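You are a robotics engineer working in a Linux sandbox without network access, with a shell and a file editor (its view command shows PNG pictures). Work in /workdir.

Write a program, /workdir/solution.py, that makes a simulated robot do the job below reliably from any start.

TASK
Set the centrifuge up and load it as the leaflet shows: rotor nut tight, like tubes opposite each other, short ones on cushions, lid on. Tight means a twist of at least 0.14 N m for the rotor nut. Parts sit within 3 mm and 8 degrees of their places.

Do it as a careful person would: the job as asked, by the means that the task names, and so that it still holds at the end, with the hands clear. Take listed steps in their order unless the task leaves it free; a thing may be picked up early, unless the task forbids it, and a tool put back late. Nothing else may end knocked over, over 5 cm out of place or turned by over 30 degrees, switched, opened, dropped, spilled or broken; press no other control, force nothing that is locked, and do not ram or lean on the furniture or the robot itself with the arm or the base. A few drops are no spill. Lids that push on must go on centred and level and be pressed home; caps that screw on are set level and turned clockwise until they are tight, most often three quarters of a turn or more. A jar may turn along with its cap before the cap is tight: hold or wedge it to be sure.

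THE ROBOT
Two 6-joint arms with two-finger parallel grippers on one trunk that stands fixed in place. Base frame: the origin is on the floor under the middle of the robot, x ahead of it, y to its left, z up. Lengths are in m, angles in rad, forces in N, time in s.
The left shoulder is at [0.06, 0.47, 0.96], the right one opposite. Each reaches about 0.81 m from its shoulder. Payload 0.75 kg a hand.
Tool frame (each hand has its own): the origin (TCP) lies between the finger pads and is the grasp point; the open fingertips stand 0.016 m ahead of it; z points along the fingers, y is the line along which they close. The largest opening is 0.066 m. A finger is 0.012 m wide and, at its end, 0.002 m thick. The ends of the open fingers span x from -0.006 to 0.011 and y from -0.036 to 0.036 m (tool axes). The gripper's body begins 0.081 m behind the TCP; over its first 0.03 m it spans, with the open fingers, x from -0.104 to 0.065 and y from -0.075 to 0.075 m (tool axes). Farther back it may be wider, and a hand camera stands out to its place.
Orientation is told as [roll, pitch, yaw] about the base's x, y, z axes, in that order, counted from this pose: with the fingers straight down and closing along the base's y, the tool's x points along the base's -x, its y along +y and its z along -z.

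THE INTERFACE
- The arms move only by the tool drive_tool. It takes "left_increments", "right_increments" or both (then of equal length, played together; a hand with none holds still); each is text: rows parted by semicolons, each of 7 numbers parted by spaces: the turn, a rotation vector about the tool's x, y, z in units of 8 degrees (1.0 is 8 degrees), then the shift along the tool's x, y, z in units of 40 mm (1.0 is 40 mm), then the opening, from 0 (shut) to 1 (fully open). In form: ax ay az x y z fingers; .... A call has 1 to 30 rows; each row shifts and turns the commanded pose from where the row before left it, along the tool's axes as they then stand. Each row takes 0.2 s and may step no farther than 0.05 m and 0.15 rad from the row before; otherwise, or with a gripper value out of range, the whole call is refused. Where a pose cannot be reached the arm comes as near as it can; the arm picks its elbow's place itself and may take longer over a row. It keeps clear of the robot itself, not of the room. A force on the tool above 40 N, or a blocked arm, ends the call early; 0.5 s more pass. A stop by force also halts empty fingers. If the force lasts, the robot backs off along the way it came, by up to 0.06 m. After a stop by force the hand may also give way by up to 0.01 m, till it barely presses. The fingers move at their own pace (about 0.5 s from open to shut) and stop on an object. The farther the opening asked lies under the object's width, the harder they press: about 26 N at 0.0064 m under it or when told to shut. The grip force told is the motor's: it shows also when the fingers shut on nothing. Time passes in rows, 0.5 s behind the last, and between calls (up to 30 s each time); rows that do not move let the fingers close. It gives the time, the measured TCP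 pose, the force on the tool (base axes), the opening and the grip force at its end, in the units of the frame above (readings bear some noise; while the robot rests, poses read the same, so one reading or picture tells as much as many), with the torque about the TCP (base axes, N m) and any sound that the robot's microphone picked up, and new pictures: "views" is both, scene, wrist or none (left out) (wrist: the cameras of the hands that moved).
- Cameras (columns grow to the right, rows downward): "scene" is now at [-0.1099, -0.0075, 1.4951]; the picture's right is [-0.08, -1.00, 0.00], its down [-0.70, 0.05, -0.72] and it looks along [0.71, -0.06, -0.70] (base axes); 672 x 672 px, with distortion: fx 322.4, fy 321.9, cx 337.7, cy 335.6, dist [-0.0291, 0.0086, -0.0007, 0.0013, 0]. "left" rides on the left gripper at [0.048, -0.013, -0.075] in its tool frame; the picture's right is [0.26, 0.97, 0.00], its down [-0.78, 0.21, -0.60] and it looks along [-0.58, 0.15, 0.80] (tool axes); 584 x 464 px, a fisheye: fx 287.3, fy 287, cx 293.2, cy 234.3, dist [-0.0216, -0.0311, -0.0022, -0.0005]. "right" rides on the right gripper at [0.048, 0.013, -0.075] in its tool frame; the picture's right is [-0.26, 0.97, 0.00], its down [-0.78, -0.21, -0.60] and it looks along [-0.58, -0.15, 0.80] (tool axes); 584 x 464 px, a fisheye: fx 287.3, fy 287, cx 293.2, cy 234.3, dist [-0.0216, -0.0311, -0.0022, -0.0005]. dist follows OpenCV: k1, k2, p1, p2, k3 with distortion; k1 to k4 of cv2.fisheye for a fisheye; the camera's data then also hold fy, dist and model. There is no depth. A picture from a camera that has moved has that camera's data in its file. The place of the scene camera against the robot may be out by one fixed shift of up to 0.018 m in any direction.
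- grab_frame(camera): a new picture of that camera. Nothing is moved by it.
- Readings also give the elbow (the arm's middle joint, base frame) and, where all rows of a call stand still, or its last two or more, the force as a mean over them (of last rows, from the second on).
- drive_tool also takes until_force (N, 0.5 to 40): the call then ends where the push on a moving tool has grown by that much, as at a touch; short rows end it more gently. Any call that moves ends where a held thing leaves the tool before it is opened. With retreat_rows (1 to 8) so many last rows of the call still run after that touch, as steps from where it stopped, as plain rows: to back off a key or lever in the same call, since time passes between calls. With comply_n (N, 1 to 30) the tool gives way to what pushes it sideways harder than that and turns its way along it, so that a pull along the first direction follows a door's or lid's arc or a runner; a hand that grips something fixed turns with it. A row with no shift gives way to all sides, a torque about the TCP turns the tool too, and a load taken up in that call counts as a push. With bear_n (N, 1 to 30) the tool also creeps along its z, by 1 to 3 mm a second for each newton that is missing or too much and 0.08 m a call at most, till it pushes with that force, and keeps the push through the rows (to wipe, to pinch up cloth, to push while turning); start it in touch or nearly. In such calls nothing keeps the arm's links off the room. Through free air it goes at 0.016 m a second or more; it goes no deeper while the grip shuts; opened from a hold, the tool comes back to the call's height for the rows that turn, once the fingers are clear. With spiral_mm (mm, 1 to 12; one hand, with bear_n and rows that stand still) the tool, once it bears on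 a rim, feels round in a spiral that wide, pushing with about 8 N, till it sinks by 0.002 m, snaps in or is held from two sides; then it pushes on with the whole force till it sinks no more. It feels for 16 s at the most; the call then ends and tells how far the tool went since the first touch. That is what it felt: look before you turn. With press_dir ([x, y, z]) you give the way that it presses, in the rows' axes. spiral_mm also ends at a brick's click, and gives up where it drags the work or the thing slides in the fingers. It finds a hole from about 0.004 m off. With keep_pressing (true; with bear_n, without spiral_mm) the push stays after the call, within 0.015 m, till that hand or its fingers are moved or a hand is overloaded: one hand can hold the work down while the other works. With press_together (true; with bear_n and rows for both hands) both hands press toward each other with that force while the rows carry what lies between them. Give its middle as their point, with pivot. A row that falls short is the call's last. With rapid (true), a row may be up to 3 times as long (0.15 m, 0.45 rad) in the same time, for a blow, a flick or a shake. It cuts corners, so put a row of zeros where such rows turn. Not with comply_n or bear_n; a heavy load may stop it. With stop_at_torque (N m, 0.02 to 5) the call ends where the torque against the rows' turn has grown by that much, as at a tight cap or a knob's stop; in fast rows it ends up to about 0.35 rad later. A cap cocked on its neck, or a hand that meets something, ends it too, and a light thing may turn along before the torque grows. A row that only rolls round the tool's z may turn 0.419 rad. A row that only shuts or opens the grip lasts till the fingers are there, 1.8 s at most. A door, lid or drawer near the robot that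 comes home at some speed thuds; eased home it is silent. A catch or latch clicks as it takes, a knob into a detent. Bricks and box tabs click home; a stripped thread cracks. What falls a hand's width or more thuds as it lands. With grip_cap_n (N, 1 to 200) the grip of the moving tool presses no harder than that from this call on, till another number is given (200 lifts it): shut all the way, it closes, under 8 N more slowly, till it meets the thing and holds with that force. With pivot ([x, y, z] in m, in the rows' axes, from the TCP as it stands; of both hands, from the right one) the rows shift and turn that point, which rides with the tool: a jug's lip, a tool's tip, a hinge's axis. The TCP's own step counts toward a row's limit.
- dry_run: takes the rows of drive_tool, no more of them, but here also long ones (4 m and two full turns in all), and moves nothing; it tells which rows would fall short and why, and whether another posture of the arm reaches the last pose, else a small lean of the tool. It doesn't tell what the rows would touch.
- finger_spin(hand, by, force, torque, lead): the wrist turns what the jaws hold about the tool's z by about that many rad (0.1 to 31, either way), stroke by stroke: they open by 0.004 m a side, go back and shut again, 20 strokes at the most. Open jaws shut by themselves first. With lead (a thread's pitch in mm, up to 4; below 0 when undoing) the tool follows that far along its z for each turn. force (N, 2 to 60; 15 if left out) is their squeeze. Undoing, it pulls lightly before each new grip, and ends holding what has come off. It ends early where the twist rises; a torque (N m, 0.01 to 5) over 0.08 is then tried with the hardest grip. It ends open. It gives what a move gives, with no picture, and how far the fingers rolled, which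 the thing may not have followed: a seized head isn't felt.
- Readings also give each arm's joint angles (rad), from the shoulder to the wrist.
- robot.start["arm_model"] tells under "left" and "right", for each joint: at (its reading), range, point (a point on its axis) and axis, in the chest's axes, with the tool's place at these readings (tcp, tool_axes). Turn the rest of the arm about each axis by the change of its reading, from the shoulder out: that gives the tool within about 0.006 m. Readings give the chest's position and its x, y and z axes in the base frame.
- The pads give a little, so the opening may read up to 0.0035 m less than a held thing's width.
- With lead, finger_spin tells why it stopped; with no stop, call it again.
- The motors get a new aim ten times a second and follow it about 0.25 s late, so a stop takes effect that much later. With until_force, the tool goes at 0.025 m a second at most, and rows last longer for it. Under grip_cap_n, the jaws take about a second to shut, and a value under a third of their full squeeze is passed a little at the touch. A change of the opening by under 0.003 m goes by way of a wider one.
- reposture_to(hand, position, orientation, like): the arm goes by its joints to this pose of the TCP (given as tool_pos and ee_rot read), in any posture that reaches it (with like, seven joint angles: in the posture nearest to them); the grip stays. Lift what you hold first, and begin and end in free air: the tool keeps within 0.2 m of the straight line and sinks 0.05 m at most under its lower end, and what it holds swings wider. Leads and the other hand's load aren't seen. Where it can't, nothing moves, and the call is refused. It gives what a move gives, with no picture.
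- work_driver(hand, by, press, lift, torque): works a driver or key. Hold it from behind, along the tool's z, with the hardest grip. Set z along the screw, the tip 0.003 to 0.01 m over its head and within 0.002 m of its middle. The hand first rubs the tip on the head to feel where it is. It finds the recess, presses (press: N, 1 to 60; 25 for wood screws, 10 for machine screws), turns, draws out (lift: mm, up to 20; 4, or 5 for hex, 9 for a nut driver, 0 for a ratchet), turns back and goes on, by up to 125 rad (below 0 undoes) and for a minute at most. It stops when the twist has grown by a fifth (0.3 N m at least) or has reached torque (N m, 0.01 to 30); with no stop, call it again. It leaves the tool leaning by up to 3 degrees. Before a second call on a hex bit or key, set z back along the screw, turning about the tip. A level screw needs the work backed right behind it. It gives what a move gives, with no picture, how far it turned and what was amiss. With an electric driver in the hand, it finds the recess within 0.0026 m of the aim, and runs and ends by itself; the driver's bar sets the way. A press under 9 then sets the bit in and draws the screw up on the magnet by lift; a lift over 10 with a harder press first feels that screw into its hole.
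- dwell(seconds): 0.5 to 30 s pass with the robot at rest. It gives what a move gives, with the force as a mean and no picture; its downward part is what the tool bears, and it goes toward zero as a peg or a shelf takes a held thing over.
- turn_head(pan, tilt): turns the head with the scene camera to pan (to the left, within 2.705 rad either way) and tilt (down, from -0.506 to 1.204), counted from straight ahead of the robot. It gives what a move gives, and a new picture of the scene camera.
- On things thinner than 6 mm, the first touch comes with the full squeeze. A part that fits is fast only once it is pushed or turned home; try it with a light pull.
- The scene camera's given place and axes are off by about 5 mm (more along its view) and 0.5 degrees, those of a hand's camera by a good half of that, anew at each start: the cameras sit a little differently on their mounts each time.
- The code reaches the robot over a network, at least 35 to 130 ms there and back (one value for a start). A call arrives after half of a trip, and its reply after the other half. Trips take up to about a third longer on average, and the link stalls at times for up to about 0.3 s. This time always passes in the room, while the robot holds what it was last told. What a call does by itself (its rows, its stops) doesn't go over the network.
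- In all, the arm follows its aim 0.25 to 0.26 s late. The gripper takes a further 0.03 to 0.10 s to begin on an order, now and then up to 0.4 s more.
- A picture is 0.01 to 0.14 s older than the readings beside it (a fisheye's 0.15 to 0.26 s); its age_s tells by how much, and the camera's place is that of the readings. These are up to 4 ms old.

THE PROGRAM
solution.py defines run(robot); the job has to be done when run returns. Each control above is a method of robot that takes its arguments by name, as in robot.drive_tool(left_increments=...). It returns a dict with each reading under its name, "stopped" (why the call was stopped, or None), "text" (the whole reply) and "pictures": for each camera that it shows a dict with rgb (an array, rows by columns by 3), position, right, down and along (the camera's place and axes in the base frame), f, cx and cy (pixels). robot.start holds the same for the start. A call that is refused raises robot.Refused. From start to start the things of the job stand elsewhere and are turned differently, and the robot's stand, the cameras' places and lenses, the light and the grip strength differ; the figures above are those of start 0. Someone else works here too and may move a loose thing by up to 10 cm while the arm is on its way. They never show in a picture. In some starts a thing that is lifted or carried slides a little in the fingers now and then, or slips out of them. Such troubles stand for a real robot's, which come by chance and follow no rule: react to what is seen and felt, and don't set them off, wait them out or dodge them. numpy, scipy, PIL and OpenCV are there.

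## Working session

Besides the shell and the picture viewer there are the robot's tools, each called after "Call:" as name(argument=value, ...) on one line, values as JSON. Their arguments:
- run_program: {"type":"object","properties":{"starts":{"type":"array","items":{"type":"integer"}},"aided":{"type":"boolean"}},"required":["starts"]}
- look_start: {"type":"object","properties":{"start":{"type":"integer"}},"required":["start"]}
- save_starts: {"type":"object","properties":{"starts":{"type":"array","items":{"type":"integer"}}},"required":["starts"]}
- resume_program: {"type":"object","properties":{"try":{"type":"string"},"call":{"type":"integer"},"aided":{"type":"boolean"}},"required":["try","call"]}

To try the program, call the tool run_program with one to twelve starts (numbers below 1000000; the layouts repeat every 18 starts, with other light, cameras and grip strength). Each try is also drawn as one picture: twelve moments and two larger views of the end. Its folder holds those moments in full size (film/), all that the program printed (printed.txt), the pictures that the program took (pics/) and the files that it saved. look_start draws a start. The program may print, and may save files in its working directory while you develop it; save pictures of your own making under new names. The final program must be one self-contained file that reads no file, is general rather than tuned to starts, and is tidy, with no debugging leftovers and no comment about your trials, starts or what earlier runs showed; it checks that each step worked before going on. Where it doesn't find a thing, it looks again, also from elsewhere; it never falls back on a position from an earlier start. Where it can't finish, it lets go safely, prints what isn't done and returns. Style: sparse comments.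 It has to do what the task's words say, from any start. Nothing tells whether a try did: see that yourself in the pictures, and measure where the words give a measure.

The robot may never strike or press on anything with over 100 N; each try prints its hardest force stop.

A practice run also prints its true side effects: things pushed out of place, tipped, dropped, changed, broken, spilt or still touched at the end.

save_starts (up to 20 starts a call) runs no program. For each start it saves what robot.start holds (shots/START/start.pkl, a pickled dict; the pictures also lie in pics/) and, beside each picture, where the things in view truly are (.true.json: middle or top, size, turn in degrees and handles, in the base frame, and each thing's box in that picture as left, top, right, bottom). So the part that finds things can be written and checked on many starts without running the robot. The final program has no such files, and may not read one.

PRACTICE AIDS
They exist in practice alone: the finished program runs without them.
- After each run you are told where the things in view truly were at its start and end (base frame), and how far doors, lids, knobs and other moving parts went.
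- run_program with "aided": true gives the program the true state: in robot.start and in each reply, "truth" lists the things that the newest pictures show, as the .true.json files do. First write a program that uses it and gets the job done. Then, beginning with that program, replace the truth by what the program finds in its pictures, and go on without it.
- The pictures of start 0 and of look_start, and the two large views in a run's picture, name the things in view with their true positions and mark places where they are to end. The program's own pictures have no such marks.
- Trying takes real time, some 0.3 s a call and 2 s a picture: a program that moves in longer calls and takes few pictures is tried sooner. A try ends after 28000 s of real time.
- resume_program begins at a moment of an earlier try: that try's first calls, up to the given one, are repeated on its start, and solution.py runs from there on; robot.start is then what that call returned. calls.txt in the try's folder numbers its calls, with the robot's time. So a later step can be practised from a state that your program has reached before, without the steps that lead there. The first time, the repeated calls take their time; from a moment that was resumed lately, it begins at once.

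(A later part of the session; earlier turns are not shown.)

Call:
run_program(starts=[27,35,33,34], aided=true)

```text
start 27: the program ran to its end; ended at 106 s after 51 calls; force stops 0; side effects: none; picture: runs/009_start27/film.png
truly, at the start (base frame, m): centrifuge middle [0.405, -0.142, 0.794], turned -87.0 degrees; damper ring middle [0.628, -0.034, 0.745], turned -59.0 degrees; rotor middle [0.44, 0.185, 0.767], turned -90.0 degrees; tube sleeve middle [0.34, 0.075, 0.777], turned -112.0 degrees; yellow-capped tube middle [0.563, -0.355, 0.785], turned -90.0 degrees; tube sleeve middle [0.294, 0.131, 0.777], turned 135.0 degrees; purple-capped tube middle [0.563, -0.475, 0.785], turned -90.0 degrees; tube sleeve middle [0.632, 0.066, 0.773], turned 5.0 degrees; tube cushion middle [0.457, 0.329, 0.75], turned -71.0 degrees; short green-capped tube middle [0.66, -0.263, 0.771], turned -81.0 degrees; tube sleeve middle [0.406, 0.333, 0.773], turned -55.0 degrees; yellow-capped tube middle [0.563, -0.435, 0.785], turned -90.0 degrees; tube sleeve middle [0.497, 0.371, 0.773], turned 81.0 degrees; purple-capped tube middle [0.563, -0.395, 0.785], turned -90.0 degrees; tube sleeve middle [0.489, 0.02, 0.773], turned -132.0 degrees; tube cushion middle [0.434, 0.054, 0.754], turned 163.0 degrees
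truly, at the end (base frame, m): centrifuge middle [0.405, -0.142, 0.794], turned -87.0 degrees; damper ring middle [0.628, -0.034, 0.745], turned -59.0 degrees; rotor middle [0.44, 0.185, 0.767], turned -90.0 degrees; tube sleeve middle [0.34, 0.075, 0.777], turned -112.0 degrees; yellow-capped tube middle [0.563, -0.355, 0.785], turned -90.0 degrees; tube sleeve middle [0.294, 0.131, 0.777], turned 135.0 degrees; purple-capped tube middle [0.563, -0.475, 0.785], turned -90.0 degrees; tube sleeve middle [0.632, 0.066, 0.773], turned 5.0 degrees; tube cushion middle [0.457, 0.329, 0.75], turned -71.0 degrees; short green-capped tube middle [0.66, -0.263, 0.771], turned -81.0 degrees; tube sleeve middle [0.406, 0.333, 0.773], turned -55.0 degrees; yellow-capped tube middle [0.563, -0.435, 0.785], turned -90.0 degrees; tube sleeve middle [0.497, 0.371, 0.773], turned 81.0 degrees; purple-capped tube middle [0.563, -0.395, 0.785], turned -90.0 degrees; tube sleeve middle [0.489, 0.02, 0.773], turned -132.0 degrees; tube cushion middle [0.434, 0.054, 0.754], turned 163.0 degrees
left 0.9769230769230769
right 0.9769230769230769
cal0 left 0.98 239 [-0.  -2.2 -2.8 -0.9  2.6  6.4] 24
cal1 left 0.98 222 [ 0.  -0.   0.5  0.5 -0.9  0.2] 30
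cal2 left 0.96 256 [ 0.1  0.2 -0.3 -0.2  0.7  0.3] 36
cal3 left 0.97 271 [ 0.1  0.1  0.3 -1.  -0.4 -0.2] 41
cal4 left 0.99 290 [ 0.2  0.2 -0.1 -0.3 -0.3 -1. ] 47
cal5 left 0.99 342 [ 0.2  0.1 -0.1  0.3 -0.4 -0.1] 51
cal0 right 0.99 282 [  1.8  -2.3   2.1  -4.4 -10.1  -1.6] 77
cal1 right 0.98 242 [ 0.   0.9  0.3 -3.6  1.7  2.2] 84
cal2 right 0.98 267 [ 0.1 -0.2  0.3 -1.4  0.5  1.7] 91
cal3 right 0.98 254 [ 0.  -0.  -0.1 -0.  -0.  -0. ] 99
cal4 right 0.98 270 [ 0.4 -0.1  0.2 -1.6  1.9  0.5] 106
cal5 right 0.98 317 [ 0.5 -0.2  0.1 -0.1  1.8  0.2] 110
M [   0.     0.     2.9  430.3 -138.9  740. ] 131.22673988342285 114.15977644920349

start 35: the program ran to its end; ended at 105 s after 51 calls; force stops 2, the hardest at 40 N; side effects: none; picture: runs/009_start35/film.png
truly, at the start (base frame, m): centrifuge middle [0.417, 0.075, 0.794], turned -96.0 degrees; damper ring middle [0.593, 0.521, 0.745], turned 25.0 degrees; rotor middle [0.44, 0.385, 0.767], turned -90.0 degrees; tube sleeve middle [0.66, 0.289, 0.773], turned -49.0 degrees; yellow-capped tube middle [0.563, -0.155, 0.785], turned -90.0 degrees; tube sleeve middle [0.458, 0.552, 0.773], turned -35.0 degrees; purple-capped tube middle [0.563, -0.275, 0.785], turned -90.0 degrees; tube sleeve middle [0.389, 0.514, 0.773], turned -158.0 degrees; tube cushion middle [0.481, 0.281, 0.754], turned -105.0 degrees; short green-capped tube middle [0.645, 0.197, 0.771], turned 132.0 degrees; tube sleeve middle [0.637, 0.39, 0.773], turned 86.0 degrees; yellow-capped tube middle [0.563, -0.235, 0.785], turned -90.0 degrees; tube sleeve middle [0.325, 0.26, 0.777], turned -95.0 degrees; purple-capped tube middle [0.563, -0.195, 0.785], turned -90.0 degrees; tube sleeve middle [0.658, -0.009,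 0.773], turned 109.0 degrees; tube cushion middle [0.259, 0.263, 0.75], turned -95.0 degrees
truly, at the end (base frame, m): centrifuge middle [0.417, 0.075, 0.794], turned -96.0 degrees; damper ring middle [0.593, 0.521, 0.745], turned 25.0 degrees; rotor middle [0.44, 0.385, 0.767], turned -90.0 degrees; tube sleeve middle [0.66, 0.289, 0.773], turned -49.0 degrees; yellow-capped tube middle [0.563, -0.155, 0.785], turned -90.0 degrees; tube sleeve middle [0.458, 0.552, 0.773], turned -35.0 degrees; purple-capped tube middle [0.563, -0.275, 0.785], turned -90.0 degrees; tube sleeve middle [0.389, 0.514, 0.773], turned -158.0 degrees; tube cushion middle [0.481, 0.281, 0.754], turned -105.0 degrees; short green-capped tube middle [0.645, 0.197, 0.771], turned 132.0 degrees; tube sleeve middle [0.637, 0.39, 0.773], turned 86.0 degrees; yellow-capped tube middle [0.563, -0.235, 0.785], turned -90.0 degrees; tube sleeve middle [0.325, 0.26, 0.777], turned -95.0 degrees; purple-capped tube middle [0.563, -0.195, 0.785], turned -90.0 degrees; tube sleeve middle [0.658, -0.009, 0.773], turned 109.0 degrees; tube cushion middle [0.259, 0.263, 0.75], turned -95.0 degrees
left 0.9846153846153847
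right 0.9230769230769231
cal0 left 0.98 265 [ -0.7   0.3   0.7 -11.5  -1.3   7.4] 20
cal1 left 0.98 245 [-0.1 -0.6 -0.3  2.5 -0.7  2. ] 27
cal2 left 0.98 266 [ 0.1 -0.4 -0.7  1.   0.3 -0.3] 34
cal3 left 0.97 253 [ 0.4 -0.1  0.1 -0.9  0.6 -0.1] 40
cal4 left 0.97 267 [ 0.3  0.2 -0.   0.5  0.4 -0.1] 46
cal5 left 0.99 321 [ 0.3  0.4  0.3  0.1  0.  -0.5] 51
cal0 right 0.99 240 [ 0.3  3.1  0.6 -6.3  0.3  5.8] 77
cal1 right 0.98 214 [-0.1  0.1 -0.3 -0.9  0.7  0.7] 84
cal2 right 0.97 246 [ 0.2 -0.1  0.2 -0.8 -0.5 -0.2] 89
cal3 right 0.99 269 [ 0.1 -0.  -0.1  0.2 -0.1  0.4] 96
cal4 right 0.98 283 [ 0.3 -0.1  0.2 -1.3  0.5  0.1] 102
cal5 right 0.99 322 [ 0.5 -0.2  0.1 -0.4  1.6  0. ] 107
M [  0.    0.   -5.7 437.1  69.8 740. ] 128.71336841583252 112.2580771446228

start 33: the program ran to its end; ended at 107 s after 51 calls; force stops 0; side effects: none; picture: runs/009_start33/film.png
truly, at the start (base frame, m): centrifuge middle [0.435, -0.025, 0.794], turned -90.0 degrees; rotor middle [0.372, 0.443, 0.763], turned 87.0 degrees; tube sleeve middle [0.531, 0.208, 0.777], turned -44.0 degrees; yellow-capped tube middle [0.561, -0.251, 0.785], turned -94.0 degrees; tube sleeve middle [0.626, 0.262, 0.773], turned -144.0 degrees; purple-capped tube middle [0.553, -0.37, 0.785], turned -94.0 degrees; tube sleeve middle [0.704, 0.32, 0.773], turned -127.0 degrees; tube cushion middle [0.652, 0.351, 0.75], turned 92.0 degrees; short green-capped tube middle [0.642, -0.108, 0.771], turned -151.0 degrees; tube sleeve middle [0.627, 0.086, 0.773], turned 40.0 degrees; yellow-capped tube middle [0.556, -0.33, 0.785], turned -94.0 degrees; tube sleeve middle [0.485, 0.238, 0.777], turned -98.0 degrees; purple-capped tube middle [0.559, -0.291, 0.785], turned -94.0 degrees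; tube sleeve middle [0.363, 0.145, 0.777], turned 69.0 degrees; tube cushion middle [0.311, 0.163, 0.754], turned 154.0 degrees; short green-capped tube middle [0.637, -0.349, 0.771], turned 9.0 degrees
truly, at the end (base frame, m): centrifuge middle [0.435, -0.025, 0.794], turned -90.0 degrees; rotor middle [0.372, 0.443, 0.763], turned 87.0 degrees; tube sleeve middle [0.531, 0.208, 0.777], turned -44.0 degrees; yellow-capped tube middle [0.561, -0.251, 0.785], turned -94.0 degrees; tube sleeve middle [0.626, 0.262, 0.773], turned -144.0 degrees; purple-capped tube middle [0.553, -0.37, 0.785], turned -94.0 degrees; tube sleeve middle [0.704, 0.32, 0.773], turned -127.0 degrees; tube cushion middle [0.652, 0.351, 0.75], turned 92.0 degrees; short green-capped tube middle [0.642, -0.108, 0.771], turned -151.0 degrees; tube sleeve middle [0.627, 0.086, 0.773], turned 40.0 degrees; yellow-capped tube middle [0.556, -0.33, 0.785], turned -94.0 degrees; tube sleeve middle [0.485, 0.238, 0.777], turned -98.0 degrees; purple-capped tube middle [0.559, -0.291, 0.785], turned -94.0 degrees; tube sleeve middle [0.363, 0.145, 0.777], turned 69.0 degrees; tube cushion middle [0.311, 0.163, 0.754], turned 154.0 degrees; short green-capped tube middle [0.637, -0.349, 0.771], turned 9.0 degrees
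left 0.9769230769230769
right 0.9769230769230769
cal0 left 0.98 273 [  2.1  -2.9   1.8  13.6 -17.   -8.8] 23
cal1 left 0.96 240 [-0.5  0.6  1.4 -2.  -1.9  0.1] 29
cal2 left 0.97 266 [ 0.1  0.4 -0.1  0.   0.2  0.5] 35
cal3 left 0.97 261 [0.5 0.1 0.2 0.  0.9 0. ] 40
cal4 left 0.98 283 [ 0.2  0.2 -0.  -0.1  0.2 -0.5] 46
cal5 left 0.99 327 [ 0.2  0.2  0.1 -0.1 -0.7 -0.4] 51
cal0 right 0.98 263 [  0.3   1.7   2.2  -2.3 -13.4  -1.8] 77
cal1 right 0.98 237 [ 0.2  0.6 -0.2 -1.6  1.3  3.1] 85
cal2 right 0.97 267 [ 0.6 -0.3  0.2 -0.8  0.3  0.3] 92
cal3 right 0.99 258 [-0.1  0.1 -0.2 -3.4 -0.6  0.3] 99
cal4 right 0.97 277 [ 0.5 -0.3  0.3 -0.9  1.1  0.4] 105
cal5 right 0.98 320 [ 0.6 -0.2  0.3  0.2  1.2 -0.7] 110
M [  0.    0.    0.  461.  -29.8 740. ] 132.16141867637634 113.89350271224976

start 34: the program ran to its end; ended at 109 s after 51 calls; force stops 0; side effects: none; picture: runs/009_start34/film.png
truly, at the start (base frame, m): centrifuge middle [0.416, -0.026, 0.794], turned -90.0 degrees; rotor middle [0.433, 0.278, 0.767], turned -89.0 degrees; tube sleeve middle [0.611, 0.205, 0.773], turned 176.0 degrees; yellow-capped tube middle [0.556, -0.258, 0.785], turned -89.0 degrees; tube sleeve middle [0.436, 0.42, 0.773], turned 149.0 degrees; purple-capped tube middle [0.557, -0.378, 0.785], turned -89.0 degrees; tube sleeve middle [0.312, 0.277, 0.777], turned -172.0 degrees; tube cushion middle [0.514, 0.428, 0.75], turned -73.0 degrees; short green-capped tube middle [0.646, -0.02, 0.771], turned 173.0 degrees; tube sleeve middle [0.631, 0.404, 0.773], turned -80.0 degrees; yellow-capped tube middle [0.557, -0.338, 0.785], turned -89.0 degrees; tube sleeve middle [0.694, 0.337, 0.773], turned -54.0 degrees; purple-capped tube middle [0.557, -0.298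, 0.785], turned -89.0 degrees; tube sleeve middle [0.629, 0.122, 0.773], turned 99.0 degrees; tube cushion middle [0.559, 0.458, 0.75], turned -168.0 degrees; short green-capped tube middle [0.602, -0.194, 0.771], turned 132.0 degrees
truly, at the end (base frame, m): centrifuge middle [0.416, -0.026, 0.794], turned -90.0 degrees; rotor middle [0.433, 0.278, 0.767], turned -89.0 degrees; tube sleeve middle [0.611, 0.205, 0.773], turned 176.0 degrees; yellow-capped tube middle [0.556, -0.258, 0.785], turned -89.0 degrees; tube sleeve middle [0.436, 0.42, 0.773], turned 149.0 degrees; purple-capped tube middle [0.557, -0.378, 0.785], turned -89.0 degrees; tube sleeve middle [0.312, 0.277, 0.777], turned -172.0 degrees; tube cushion middle [0.514, 0.428, 0.75], turned -73.0 degrees; short green-capped tube middle [0.646, -0.02, 0.771], turned 173.0 degrees; tube sleeve middle [0.631, 0.404, 0.773], turned -80.0 degrees; yellow-capped tube middle [0.557, -0.338, 0.785], turned -89.0 degrees; tube sleeve middle [0.694, 0.337, 0.773], turned -54.0 degrees; purple-capped tube middle [0.557, -0.298, 0.785], turned -89.0 degrees; tube sleeve middle [0.629, 0.122, 0.773], turned 99.0 degrees; tube cushion middle [0.559, 0.458, 0.75], turned -168.0 degrees; short green-capped tube middle [0.602, -0.194, 0.771], turned 132.0 degrees
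left 0.9384615384615385
right 0.9769230769230769
cal0 left 0.87 259 [  0.7   5.4  -2.1 -23.5  -2.2  10.4] 22
cal1 left 0.81 234 [-0.3  0.6  3.3 -2.2 -3.9 -4.3] 28
cal2 left 0.73 260 [-0.4  1.6  0.3 -2.8  1.   4.8] 36
cal3 left 0.96 265 [ -4.1  -7.6   5.3  33.6 -16.8   2.4] 42
cal4 left 0.97 278 [ 4.9 -7.8  5.3 35.6 24.2  3. ] 48
cal5 left 0.89 340 [-2.2 -3.5 -0.1 21.9 -1.7  0.5] 52
cal0 right 0.99 261 [ 0.1 -2.1  1.5 19.6  3.9 12.6] 79
cal1 right 0.98 247 [-0.5 -1.5 -2.   3.1 -3.2 -3.8] 86
cal2 right 0.97 266 [-0.8 -1.  -1.   0.2  0.5  5.7] 93
cal3 right 0.99 263 [ 0.5  0.4 -0.1  0.1  1.6  0.8] 100
cal4 right 0.98 278 [-0.1  0.1  0.2 -0.3 -0.3  1.5] 107
cal5 right 0.99 329 [ 0.1  0.1  0.3  0.6 -1.  -1.1] 112
M [  0.    0.    1.1 426.3 -35.1 740. ] 132.93004155158997 114.4200587272644
```

```bash
cd /workdir; tail -n 20 runs/009*27/printed.txt | cut -c1-200; tail -qn 1 runs/009*/printed.txt
```

```text
left 0.9769230769230769
right 0.9769230769230769
cal0 left 0.98 239 [-0.  -2.2 -2.8 -0.9  2.6  6.4] 24
cal1 left 0.98 222 [ 0.  -0.   0.5  0.5 -0.9  0.2] 30
cal2 left 0.96 256 [ 0.1  0.2 -0.3 -0.2  0.7  0.3] 36
cal3 left 0.97 271 [ 0.1  0.1  0.3 -1.  -0.4 -0.2] 41
cal4 left 0.99 290 [ 0.2  0.2 -0.1 -0.3 -0.3 -1. ] 47
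cal5 left 0.99 342 [ 0.2  0.1 -0.1  0.3 -0.4 -0.1] 51
cal0 right 0.99 282 [  1.8  -2.3   2.1  -4.4 -10.1  -1.6] 77
cal1 right 0.98 242 [ 0.   0.9  0.3 -3.6  1.7  2.2] 84
cal2 right 0.98 267 [ 0.1 -0.2  0.3 -1.4  0.5  1.7] 91
cal3 right 0.98 254 [ 0.  -0.  -0.1 -0.  -0.  -0. ] 99
cal4 right 0.98 270 [ 0.4 -0.1  0.2 -1.6  1.9  0.5] 106
cal5 right 0.98 317 [ 0.5 -0.2  0.1 -0.1  1.8  0.2] 110
M [   0.     0.     2.9  430.3 -138.9  740. ] 131.22673988342285 114.15977644920349
M [   0.     0.     2.9  430.3 -138.9  740. ] 131.22673988342285 114.15977644920349
M [  0.    0.    0.  461.  -29.8 740. ] 132.16141867637634 113.89350271224976
M [  0.    0.    1.1 426.3 -35.1 740. ] 132.93004155158997 114.4200587272644
M [  0.    0.   -5.7 437.1  69.8 740. ] 128.71336841583252 112.2580771446228
```

```bash
cd /workdir; ls; ls src dev runs; wc -l src/*.py dev/*.py; cat src/p1_geom.py src/p2_vision.py
```

```text
dev
pics
runs
shots
solution.py
src
start0
v
dev:
a1.py
a2.py
a3.py
a4.py
a5.py
a6.py
a7.py
a8.py
bun.py
cfit.py
d0.py
dbg.py
e1.py
e2.py
e3.py
e4.py
ffit.py
ffit2.py
ffit3.py
ffit4.py
fit0.py
fit1.py
kfit.py
kfit2.py
kfit3.py
kin0.py
l8.py
ld.py
lib0.py
mont.py
rec.py
rfit.py
vis0.py
x1.py
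x2.py
x3.py

runs:
002_start1
003_start1
004_start1
005_start2
005_start3
005_start7
006_start1
007_start1
008_start10
009_start27
009_start33
009_start34
009_start35

src:
p1_geom.py
p2_vision.py
p3_things.py
p4_arm.py
   135 src/p1_geom.py
   220 src/p2_vision.py
   173 src/p3_things.py
   111 src/p4_arm.py
    26 dev/a1.py
     9 dev/a2.py
    20 dev/a3.py
    11 dev/a4.py
    19 dev/a5.py
    49 dev/a6.py
     3 dev/a7.py
    37 dev/a8.py
    22 dev/bun.py
    18 dev/cfit.py
    95 dev/d0.py
    25 dev/dbg.py
    26 dev/e1.py
    39 dev/e2.py
    37 dev/e3.py
    35 dev/e4.py
    30 dev/ffit.py
    19 dev/ffit2.py
    19 dev/ffit3.py
    27 dev/ffit4.py
    78 dev/fit0.py
   107 dev/fit1.py
    46 dev/kfit.py
    18 dev/kfit2.py
    22 dev/kfit3.py
    16 dev/kin0.py
    15 dev/l8.py
     2 dev/ld.py
    30 dev/lib0.py
    15 dev/mont.py
    38 dev/rec.py
    21 dev/rfit.py
    49 dev/vis0.py
    37 dev/x1.py
    79 dev/x2.py
    56 dev/x3.py
  1834 total
"""Sets up and loads a bench centrifuge with two arms and their hand cameras.

Poses are 4x4 matrices in the base frame. A part's origin is the middle of its foot, its z runs up its axis.
"""
import itertools

import cv2
import numpy as np
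from scipy.optimize import least_squares
from scipy.spatial.transform import Rotation

MM = 0.001
DEG = np.pi / 180
TABLE = 0.74
UP = np.array([0.0, 0.0, 1.0])


class Trouble(Exception):
    """A step that did not work out."""


# ---------------------------------------------------------------- poses

def move(x, y=None, z=None):
    v = np.asarray(x, float) if y is None else np.stack(np.broadcast_arrays(x, y, z), -1)
    T = np.tile(np.eye(4), v.shape[:-1] + (1, 1))
    T[..., :3, 3] = v
    return T


def turn(i, j, angle):
    T = np.tile(np.eye(4), np.shape(angle) + (1, 1))
    T[..., i, i] = T[..., j, j] = np.cos(angle)
    T[..., j, i] = np.sin(angle)
    T[..., i, j] = -T[..., j, i]
    return T


def rx(angle):
    return turn(1, 2, angle)


def ry(angle):
    return turn(2, 0, angle)


def rz(angle):
    return turn(0, 1, angle)


def inv(T):
    return np.linalg.inv(T)


def pos(T):
    return T[..., :3, 3]


def axis(T):
    return T[..., :3, 2]


def norm(v):
    return np.linalg.norm(v, axis=-1)


def unit(v):
    return np.asarray(v, float) / (norm(v)[..., None] + 1e-12)


def wrap(angle, period=2 * np.pi):
    return (angle + period / 2) % period - period / 2


def carry(T, points):
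    return np.asarray(points, float) @ np.swapaxes(T[..., :3, :3], -1, -2) + (T[..., None, :3, 3] if T.ndim > 2 else pos(T))


def twist(v):
    T = move(v[3:])
    T[:3, :3] = cv2.Rodrigues(np.array(v[:3], float))[0]
    return T


def untwist(T):
    return np.concatenate([Rotation.from_matrix(T[..., :3, :3]).as_rotvec(), pos(T)], -1)


def heading(T):
    return np.arctan2(T[1, 0], T[0, 0])


def along(point, direction):
    """The pose at a point with its z along a direction and its y level."""
    d = unit(direction)
    return move(point) @ rz(np.arctan2(d[1], d[0])) @ ry(np.arccos(np.clip(d[2], -1, 1)))


def aim(azimuth, tilt):
    """Fingers pointing down, then tilted toward an azimuth; the hand camera is on the low side."""
    return rz(azimuth) @ ry(np.pi - np.asarray(tilt, float))


# ---------------------------------------------------------------- kinematics

SHOULDER = {'left': np.array([0.06, 0.47, 0.96]), 'right': np.array([0.06, -0.47, 0.96])}
MIRROR = {'left': -1, 'right': 1}
UPPER, FORE, HAND = np.array([0.05955, 0, 0.3]), 0.3, 0.1997
CRANK = np.arctan2(UPPER[0], UPPER[2])
LOW = np.array([-2.9, -1.7, CRANK + 0.1, -2.9, 0.15, -2.93])
HIGH = np.array([2.9, 1.18, 2.9, 2.9, 2.15, 2.93])


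def forward(side, q):
    m, q = MIRROR[side], np.moveaxis(np.asarray(q, float), -1, 0)
    return (move(SHOULDER[side]) @ rz(m * q[0]) @ ry(q[1]) @ move(UPPER) @ ry(q[2]) @ move(0, 0, FORE)
            @ rz(m * q[3]) @ ry(q[4]) @ rz(m * q[5]) @ move(0, 0, HAND))


def inverse(side, T):
    """Joint angles for a pose; out of reach, the elbow's angle goes on falling below its limit."""
    m, upper = MIRROR[side], norm(UPPER)
    d = pos(T) - HAND * axis(T) - SHOULDER[side]
    c = (norm(d) ** 2 - upper ** 2 - FORE ** 2) / (2 * upper * FORE)
    bend = np.arccos(np.clip(c, -1, 1))
    pan = np.arctan2(d[..., 1], d[..., 0])
    lift = (np.arctan2(norm(d[..., :2]), d[..., 2]) - CRANK
            - np.arctan2(FORE * np.sin(bend), upper + FORE * np.cos(bend)))
    W = ry(-lift - bend - CRANK) @ rz(-pan) @ T
    return np.stack([m * pan, lift, bend + CRANK - 5 * np.maximum(c - 1, 0), m * np.arctan2(W[..., 1, 2], W[..., 0, 2]),
                     np.arccos(np.clip(W[..., 2, 2], -1, 1)), m * np.arctan2(W[..., 2, 1], -W[..., 2, 0])], -1)


def slack(q):
    return np.minimum(q - LOW, HIGH - q).min(-1)


# ---------------------------------------------------------------- outlines
# An outline has a row for each point: place, direction of travel, and the mix of log colours that is higher on its left.

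ANY, DARK = np.zeros(3), np.full(3, -1 / 3)
RED, BLUE, ORANGE = np.array([1, -1, 0]), np.array([-0.5, -0.5, 1]), np.array([1, 0, -1])
YELLOW, PURPLE, GREEN = np.array([0.5, 0.5, -1]), np.array([0.5, -1, 0.5]), np.array([-0.5, 1, -0.5])


def hoop(radius, z, count, colour):
    a = np.arange(count) * 2 * np.pi / count
    c, s, o = np.cos(a), np.sin(a), np.zeros(count)
    return np.column_stack([radius * c, radius * s, o + z, -s, c, o, np.tile(colour, (count, 1))])


def line(a, b, count, colour):
    a, b, t = np.array(a, float), np.array(b, float), (np.arange(count)[:, None] + 0.5) / count
    return np.column_stack([a + t * (b - a), np.tile([*unit(b - a), *colour], (count, 1))])


def placed(T, outline):
    return np.column_stack([carry(T, outline[:, :3]), outline[:, 3:6] @ T[:3, :3].T, outline[:, 6:]])


def behind(points, eye, radius, z0, z1):
    """Which points an upright cylinder at the origin hides from the eye."""
    P = points[:, :3]
    d = eye - P
    t = (np.array([[z0], [z1]]) - P[:, 2]) / np.where(abs(d[:, 2]) < 1e-9, 1e-9, d[:, 2])
    first, last = np.clip(t.min(0), 0, 1), np.clip(t.max(0), 0, 1)
    nearest = np.clip(-(P[:, :2] * d[:, :2]).sum(1) / ((d[:, :2] ** 2).sum(1) + 1e-12), first, last)
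    return (last > first) & (norm(P[:, :2] + nearest[:, None] * d[:, :2]) < radius)


def seen_through(points, eye, radius, z):
    P = points[:, :3]
    crossing = P + ((z - P[:, 2]) / (eye[2] - P[:, 2]))[:, None] * (eye - P)
    return norm(crossing[:, :2]) < radius


def cylinder(eye, radius, z0, z1, colour):
    count = int(np.clip(radius / 0.0004, 20, 60))
    top, foot = hoop(radius, z1, count, colour), hoop(radius, z0, count, colour)
    foot[:, 3:6] *= -1
    rims = []
    for rim, faces_eye in ((top, eye[2] > z1), (foot, eye[2] < z0)):
        rim[:, 3:6] *= 1 if faces_eye else -1
        rims.append(rim[(rim[:, :2] @ eye[:2] < radius ** 2) == faces_eye])
    away = norm(eye[:2])
    if away > 1.3 * radius:
        for sign, za, zb in ((1, z0, z1), (-1, z1, z0)):
            a = np.arctan2(eye[1], eye[0]) + sign * np.arccos(radius / away)
            x, y = radius * np.cos(a), radius * np.sin(a)
            rims.append(line([x, y, za], [x, y, zb], int((z1 - z0) / 0.003) + 2, colour))
    return np.vstack(rims)


def stack(cylinders, marks=()):
    """The outline of cylinders on one axis, with rings marked on their top faces."""
    def outline(eye):
        found = []
        for i, piece in enumerate(cylinders):
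            E = cylinder(eye, *piece)
            for radius, z0, z1, _ in cylinders[:i] + cylinders[i + 1:]:
                E = E[~behind(E, eye, radius + 0.3 * MM, z0 - 0.3 * MM, z1 + 0.3 * MM)]
            found.append(E)
        found += [hoop(radius, z, 20, colour) for radius, z, colour in marks if eye[2] - z > 0.35 * norm(eye)]
        return np.vstack(found)
    return outline


# ---------------------------------------------------------------- pictures

class View:
    def __init__(self, picture):
        self.rgb = cv2.GaussianBlur(picture['rgb'].astype(np.float32), (0, 0), 0.7)
        self.size = np.array(self.rgb.shape[1::-1])
        self.fisheye, self.k = picture['model'] == 'fisheye', np.array(picture['dist'], float)
        self.f, self.c = np.array([picture['f'], picture['fy']]), np.array([picture['cx'], picture['cy']])
        u, _, vt = np.linalg.svd(np.column_stack([picture['right'], picture['down'], picture['along']]))
        self.T = move(picture['position'])
        self.T[:3, :3] = u @ vt
        self.blind = np.ones(self.rgb.shape[:2], np.uint8)
        self.blind[3:-3, 3:-3] = 0
        if self.fisheye:
            rows, columns = np.indices(self.blind.shape)
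            self.blind[np.hypot(columns - self.c[0], rows - self.c[1]) > 280] = 1
        self.slopes = None

    def lens(self, X):
        k = self.k
        if self.fisheye:
            r = np.hypot(X[..., 0], X[..., 1]) + 1e-12
            t = np.minimum(np.arctan2(r, X[..., 2]), 1.3)
            return X[..., :2] * (t * np.polyval([*k[::-1], 1], t * t) / r)[..., None] * self.f + self.c
        x, y = np.moveaxis(np.clip(X[..., :2] / np.maximum(X[..., 2:], 1e-3), -2, 2), -1, 0)
        r2 = x * x + y * y
        d = np.polyval([k[4], k[1], k[0], 1], r2)
        return np.stack([x * d + 2 * k[2] * x * y + k[3] * (r2 + 2 * x * x),
                         y * d + 2 * k[3] * x * y + k[2] * (r2 + 2 * y * y)], -1) * self.f + self.c

    def project(self, points):
        return self.lens((points - pos(self.T)) @ self.T[:3, :3])

    def ray(self, uv):
        m = (np.asarray(uv, float) - self.c) / self.f
        guess = m.copy()
        for _ in range(10):
            r = norm(guess)[..., None] + 1e-12
            X = np.concatenate([guess * np.sin(r) / r, np.cos(r)] if self.fisheye else [guess, r * 0 + 1], -1)
            guess = guess + m - (self.lens(X) - self.c) / self.f
        return unit(X) @ self.T[:3, :3].T

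    def on_level(self, uv, z):
        d = self.ray(uv)
        return pos(self.T) + d * ((z - self.T[2, 3]) / np.minimum(d[..., 2:], -1e-3))

    def at(self, image, uv):
        i = np.clip(np.rint(uv).astype(int), 0, self.size - 1)
        return image[i[..., 1], i[..., 0]]

    def paint(self, image, hulls, grow=0):
        for points in hulls:
            hull = cv2.convexHull(np.rint(self.project(points) * 8).astype(np.int32))
            cv2.fillConvexPoly(image, hull, 1, shift=3)
            if grow:
                cv2.polylines(image, [hull], True, 1, 2 * grow + 1, shift=3)
        return image

    def normals(self, E):
        uv = self.project(E[:, :3])
        t = unit(self.project(E[:, :3] + 1e-4 * E[:, 3:6]) - uv)
        return uv, np.column_stack([-t[:, 1], t[:, 0]])

    def outline(self, shape, T):
        return placed(T, shape(carry(inv(T), pos(self.T))))

    def snap(self, uv, normal, colour, span):
        """The offset along each normal to the nearest strong edge of the right kind, and whether there is one."""
        s = np.arange(-span - 2.5, span + 2.51, 0.5)
        where = (uv[:, None] + s[:, None] * normal[:, None]).astype(np.float32)
        rgb = cv2.remap(self.rgb, where, None, cv2.INTER_CUBIC, borderMode=cv2.BORDER_REPLICATE)
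        log = np.log(np.maximum(rgb, 0) + 14)
        fall, s, i = log[:, :-2] - log[:, 2:], s[1:-1], np.arange(len(uv))
        fall = np.where(colour.any(1)[:, None], (fall * colour[:, None]).sum(2), abs(fall).mean(2))
        peak, inner = np.zeros_like(fall), fall[:, 3:-3]
        peak[:, 3:-3] = inner * ((inner >= fall[:, 4:-2]) & (inner >= fall[:, 2:-4]))
        j = np.clip((np.minimum(peak, 0.2) * np.exp(-0.75 * (s / span) ** 2)).argmax(1), 3, len(s) - 4)
        strong, steep = peak[i, j] > 0.03, norm(rgb[:, 2:] - rgb[:, :-2])
        j += np.stack([steep[i, j + k] for k in range(-2, 3)]).argmax(0) - 2
        a, b, c = steep[i, j - 1], steep[i, j], steep[i, j + 1]
        offset = s[j] + 0.5 * np.clip(0.5 * (a - c) / np.minimum(a - 2 * b + c, -1e-6), -1, 1)
        return offset, strong & (self.at(self.blind, uv + offset[:, None] * normal) == 0)

    def agreement(self, E, motions):
        """How well an outline lies on blurred edges of the picture after each of many rigid motions."""
        if self.slopes is None:
            log = cv2.GaussianBlur(np.log(self.rgb + 14), (0, 0), 2.0 if self.fisheye else 1.2)
            self.slopes = np.stack(np.gradient(log, axis=(1, 0)), 2) * (self.blind == 0)[..., None, None]
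        points = carry(motions, E[:, :3])
        uv = self.project(points)
        t = unit(self.project(points + 1e-4 * (carry(motions, E[:, 3:6]) - pos(motions)[:, None])) - uv)
        slope = self.at(self.slopes, uv)
        fall = slope[..., 0, :] * t[..., 1:] - slope[..., 1, :] * t[..., :1]
        fall = np.where(E[:, 6:].any(1), (fall * E[:, 6:]).sum(-1), abs(fall).mean(-1) * 0.6)
        return np.clip(fall, -0.04, 0.06).sum(1)


def grid(*ranges):
    """All twists made of the given values for the three turns and three shifts."""
    v = np.array(list(itertools.product(*map(np.atleast_1d, ranges))), float)
    T = move(v[:, 3:])
    T[:, :3, :3] = Rotation.from_rotvec(v[:, :3]).as_matrix()
    return T


def steps(reach, step):
    return np.arange(-round(reach / step), round(reach / step) + 1) * step


def search(views, shape, T, twists, about=None):
    about = T if about is None else about
    motions = about @ twists @ inv(about)
    outlines = [view.outline(shape, T) for view in views]
    score = np.concatenate([sum(view.agreement(E, motions[i:i + 1000]) for view, E in zip(views, outlines))
                            for i in range(0, len(motions), 1000)])
    return motions[score.argmax()] @ T


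def fit(views, shape, T, sigma, about=None, spans=(6, 4, 3, 2, 2), prior=None):
    """Moves a shape onto the edges in the pictures. Returns its pose and the share of its outline that was matched."""
    prior = T if prior is None else prior
    about = prior if about is None else about
    sigma, rest = np.maximum(sigma, 1e-6), inv(about) @ prior
    x, matched = untwist(inv(about) @ T @ inv(rest)), 0.0
    for span in spans:
        T = about @ twist(x) @ rest
        nudges = np.array([about @ twist(x + d) @ rest @ inv(T) for d in 1e-5 * np.eye(6)])
        J, r, visible = [np.zeros((0, 6))], [np.zeros(0)], 0
        for view in views:
            E = view.outline(shape, T)
            E = E[view.at(view.blind, view.project(E[:, :3])) == 0]
            if len(E):
                uv, normal = view.normals(E)
                offset, found = view.snap(uv, normal, E[:, 6:], span)
                J.append(((view.project(carry(nudges, E[:, :3])) - uv) * normal).sum(2).T[found] / 1e-5)
                r.append(offset[found])
                visible += len(E)
        J, r, d = np.vstack(J), np.concatenate(r), np.zeros(6)
        for k in range(6):
            w = 4 / (1 + ((J @ d - r) / max(0.7, span / (1 + k / 2))) ** 2) ** 2
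            d = np.linalg.solve(J.T @ (J * w[:, None]) + np.diag(sigma ** -2), J.T @ (w * r) - x / sigma ** 2)
        x = x + d
        matched = (abs(J @ d - r) < 1).sum() / max(visible, 15)
    return about @ twist(x) @ rest, matched


def spread(turns, shifts):
    return np.concatenate([np.broadcast_to(turns, 3) * DEG, np.broadcast_to(shifts, 3) * MM])
```

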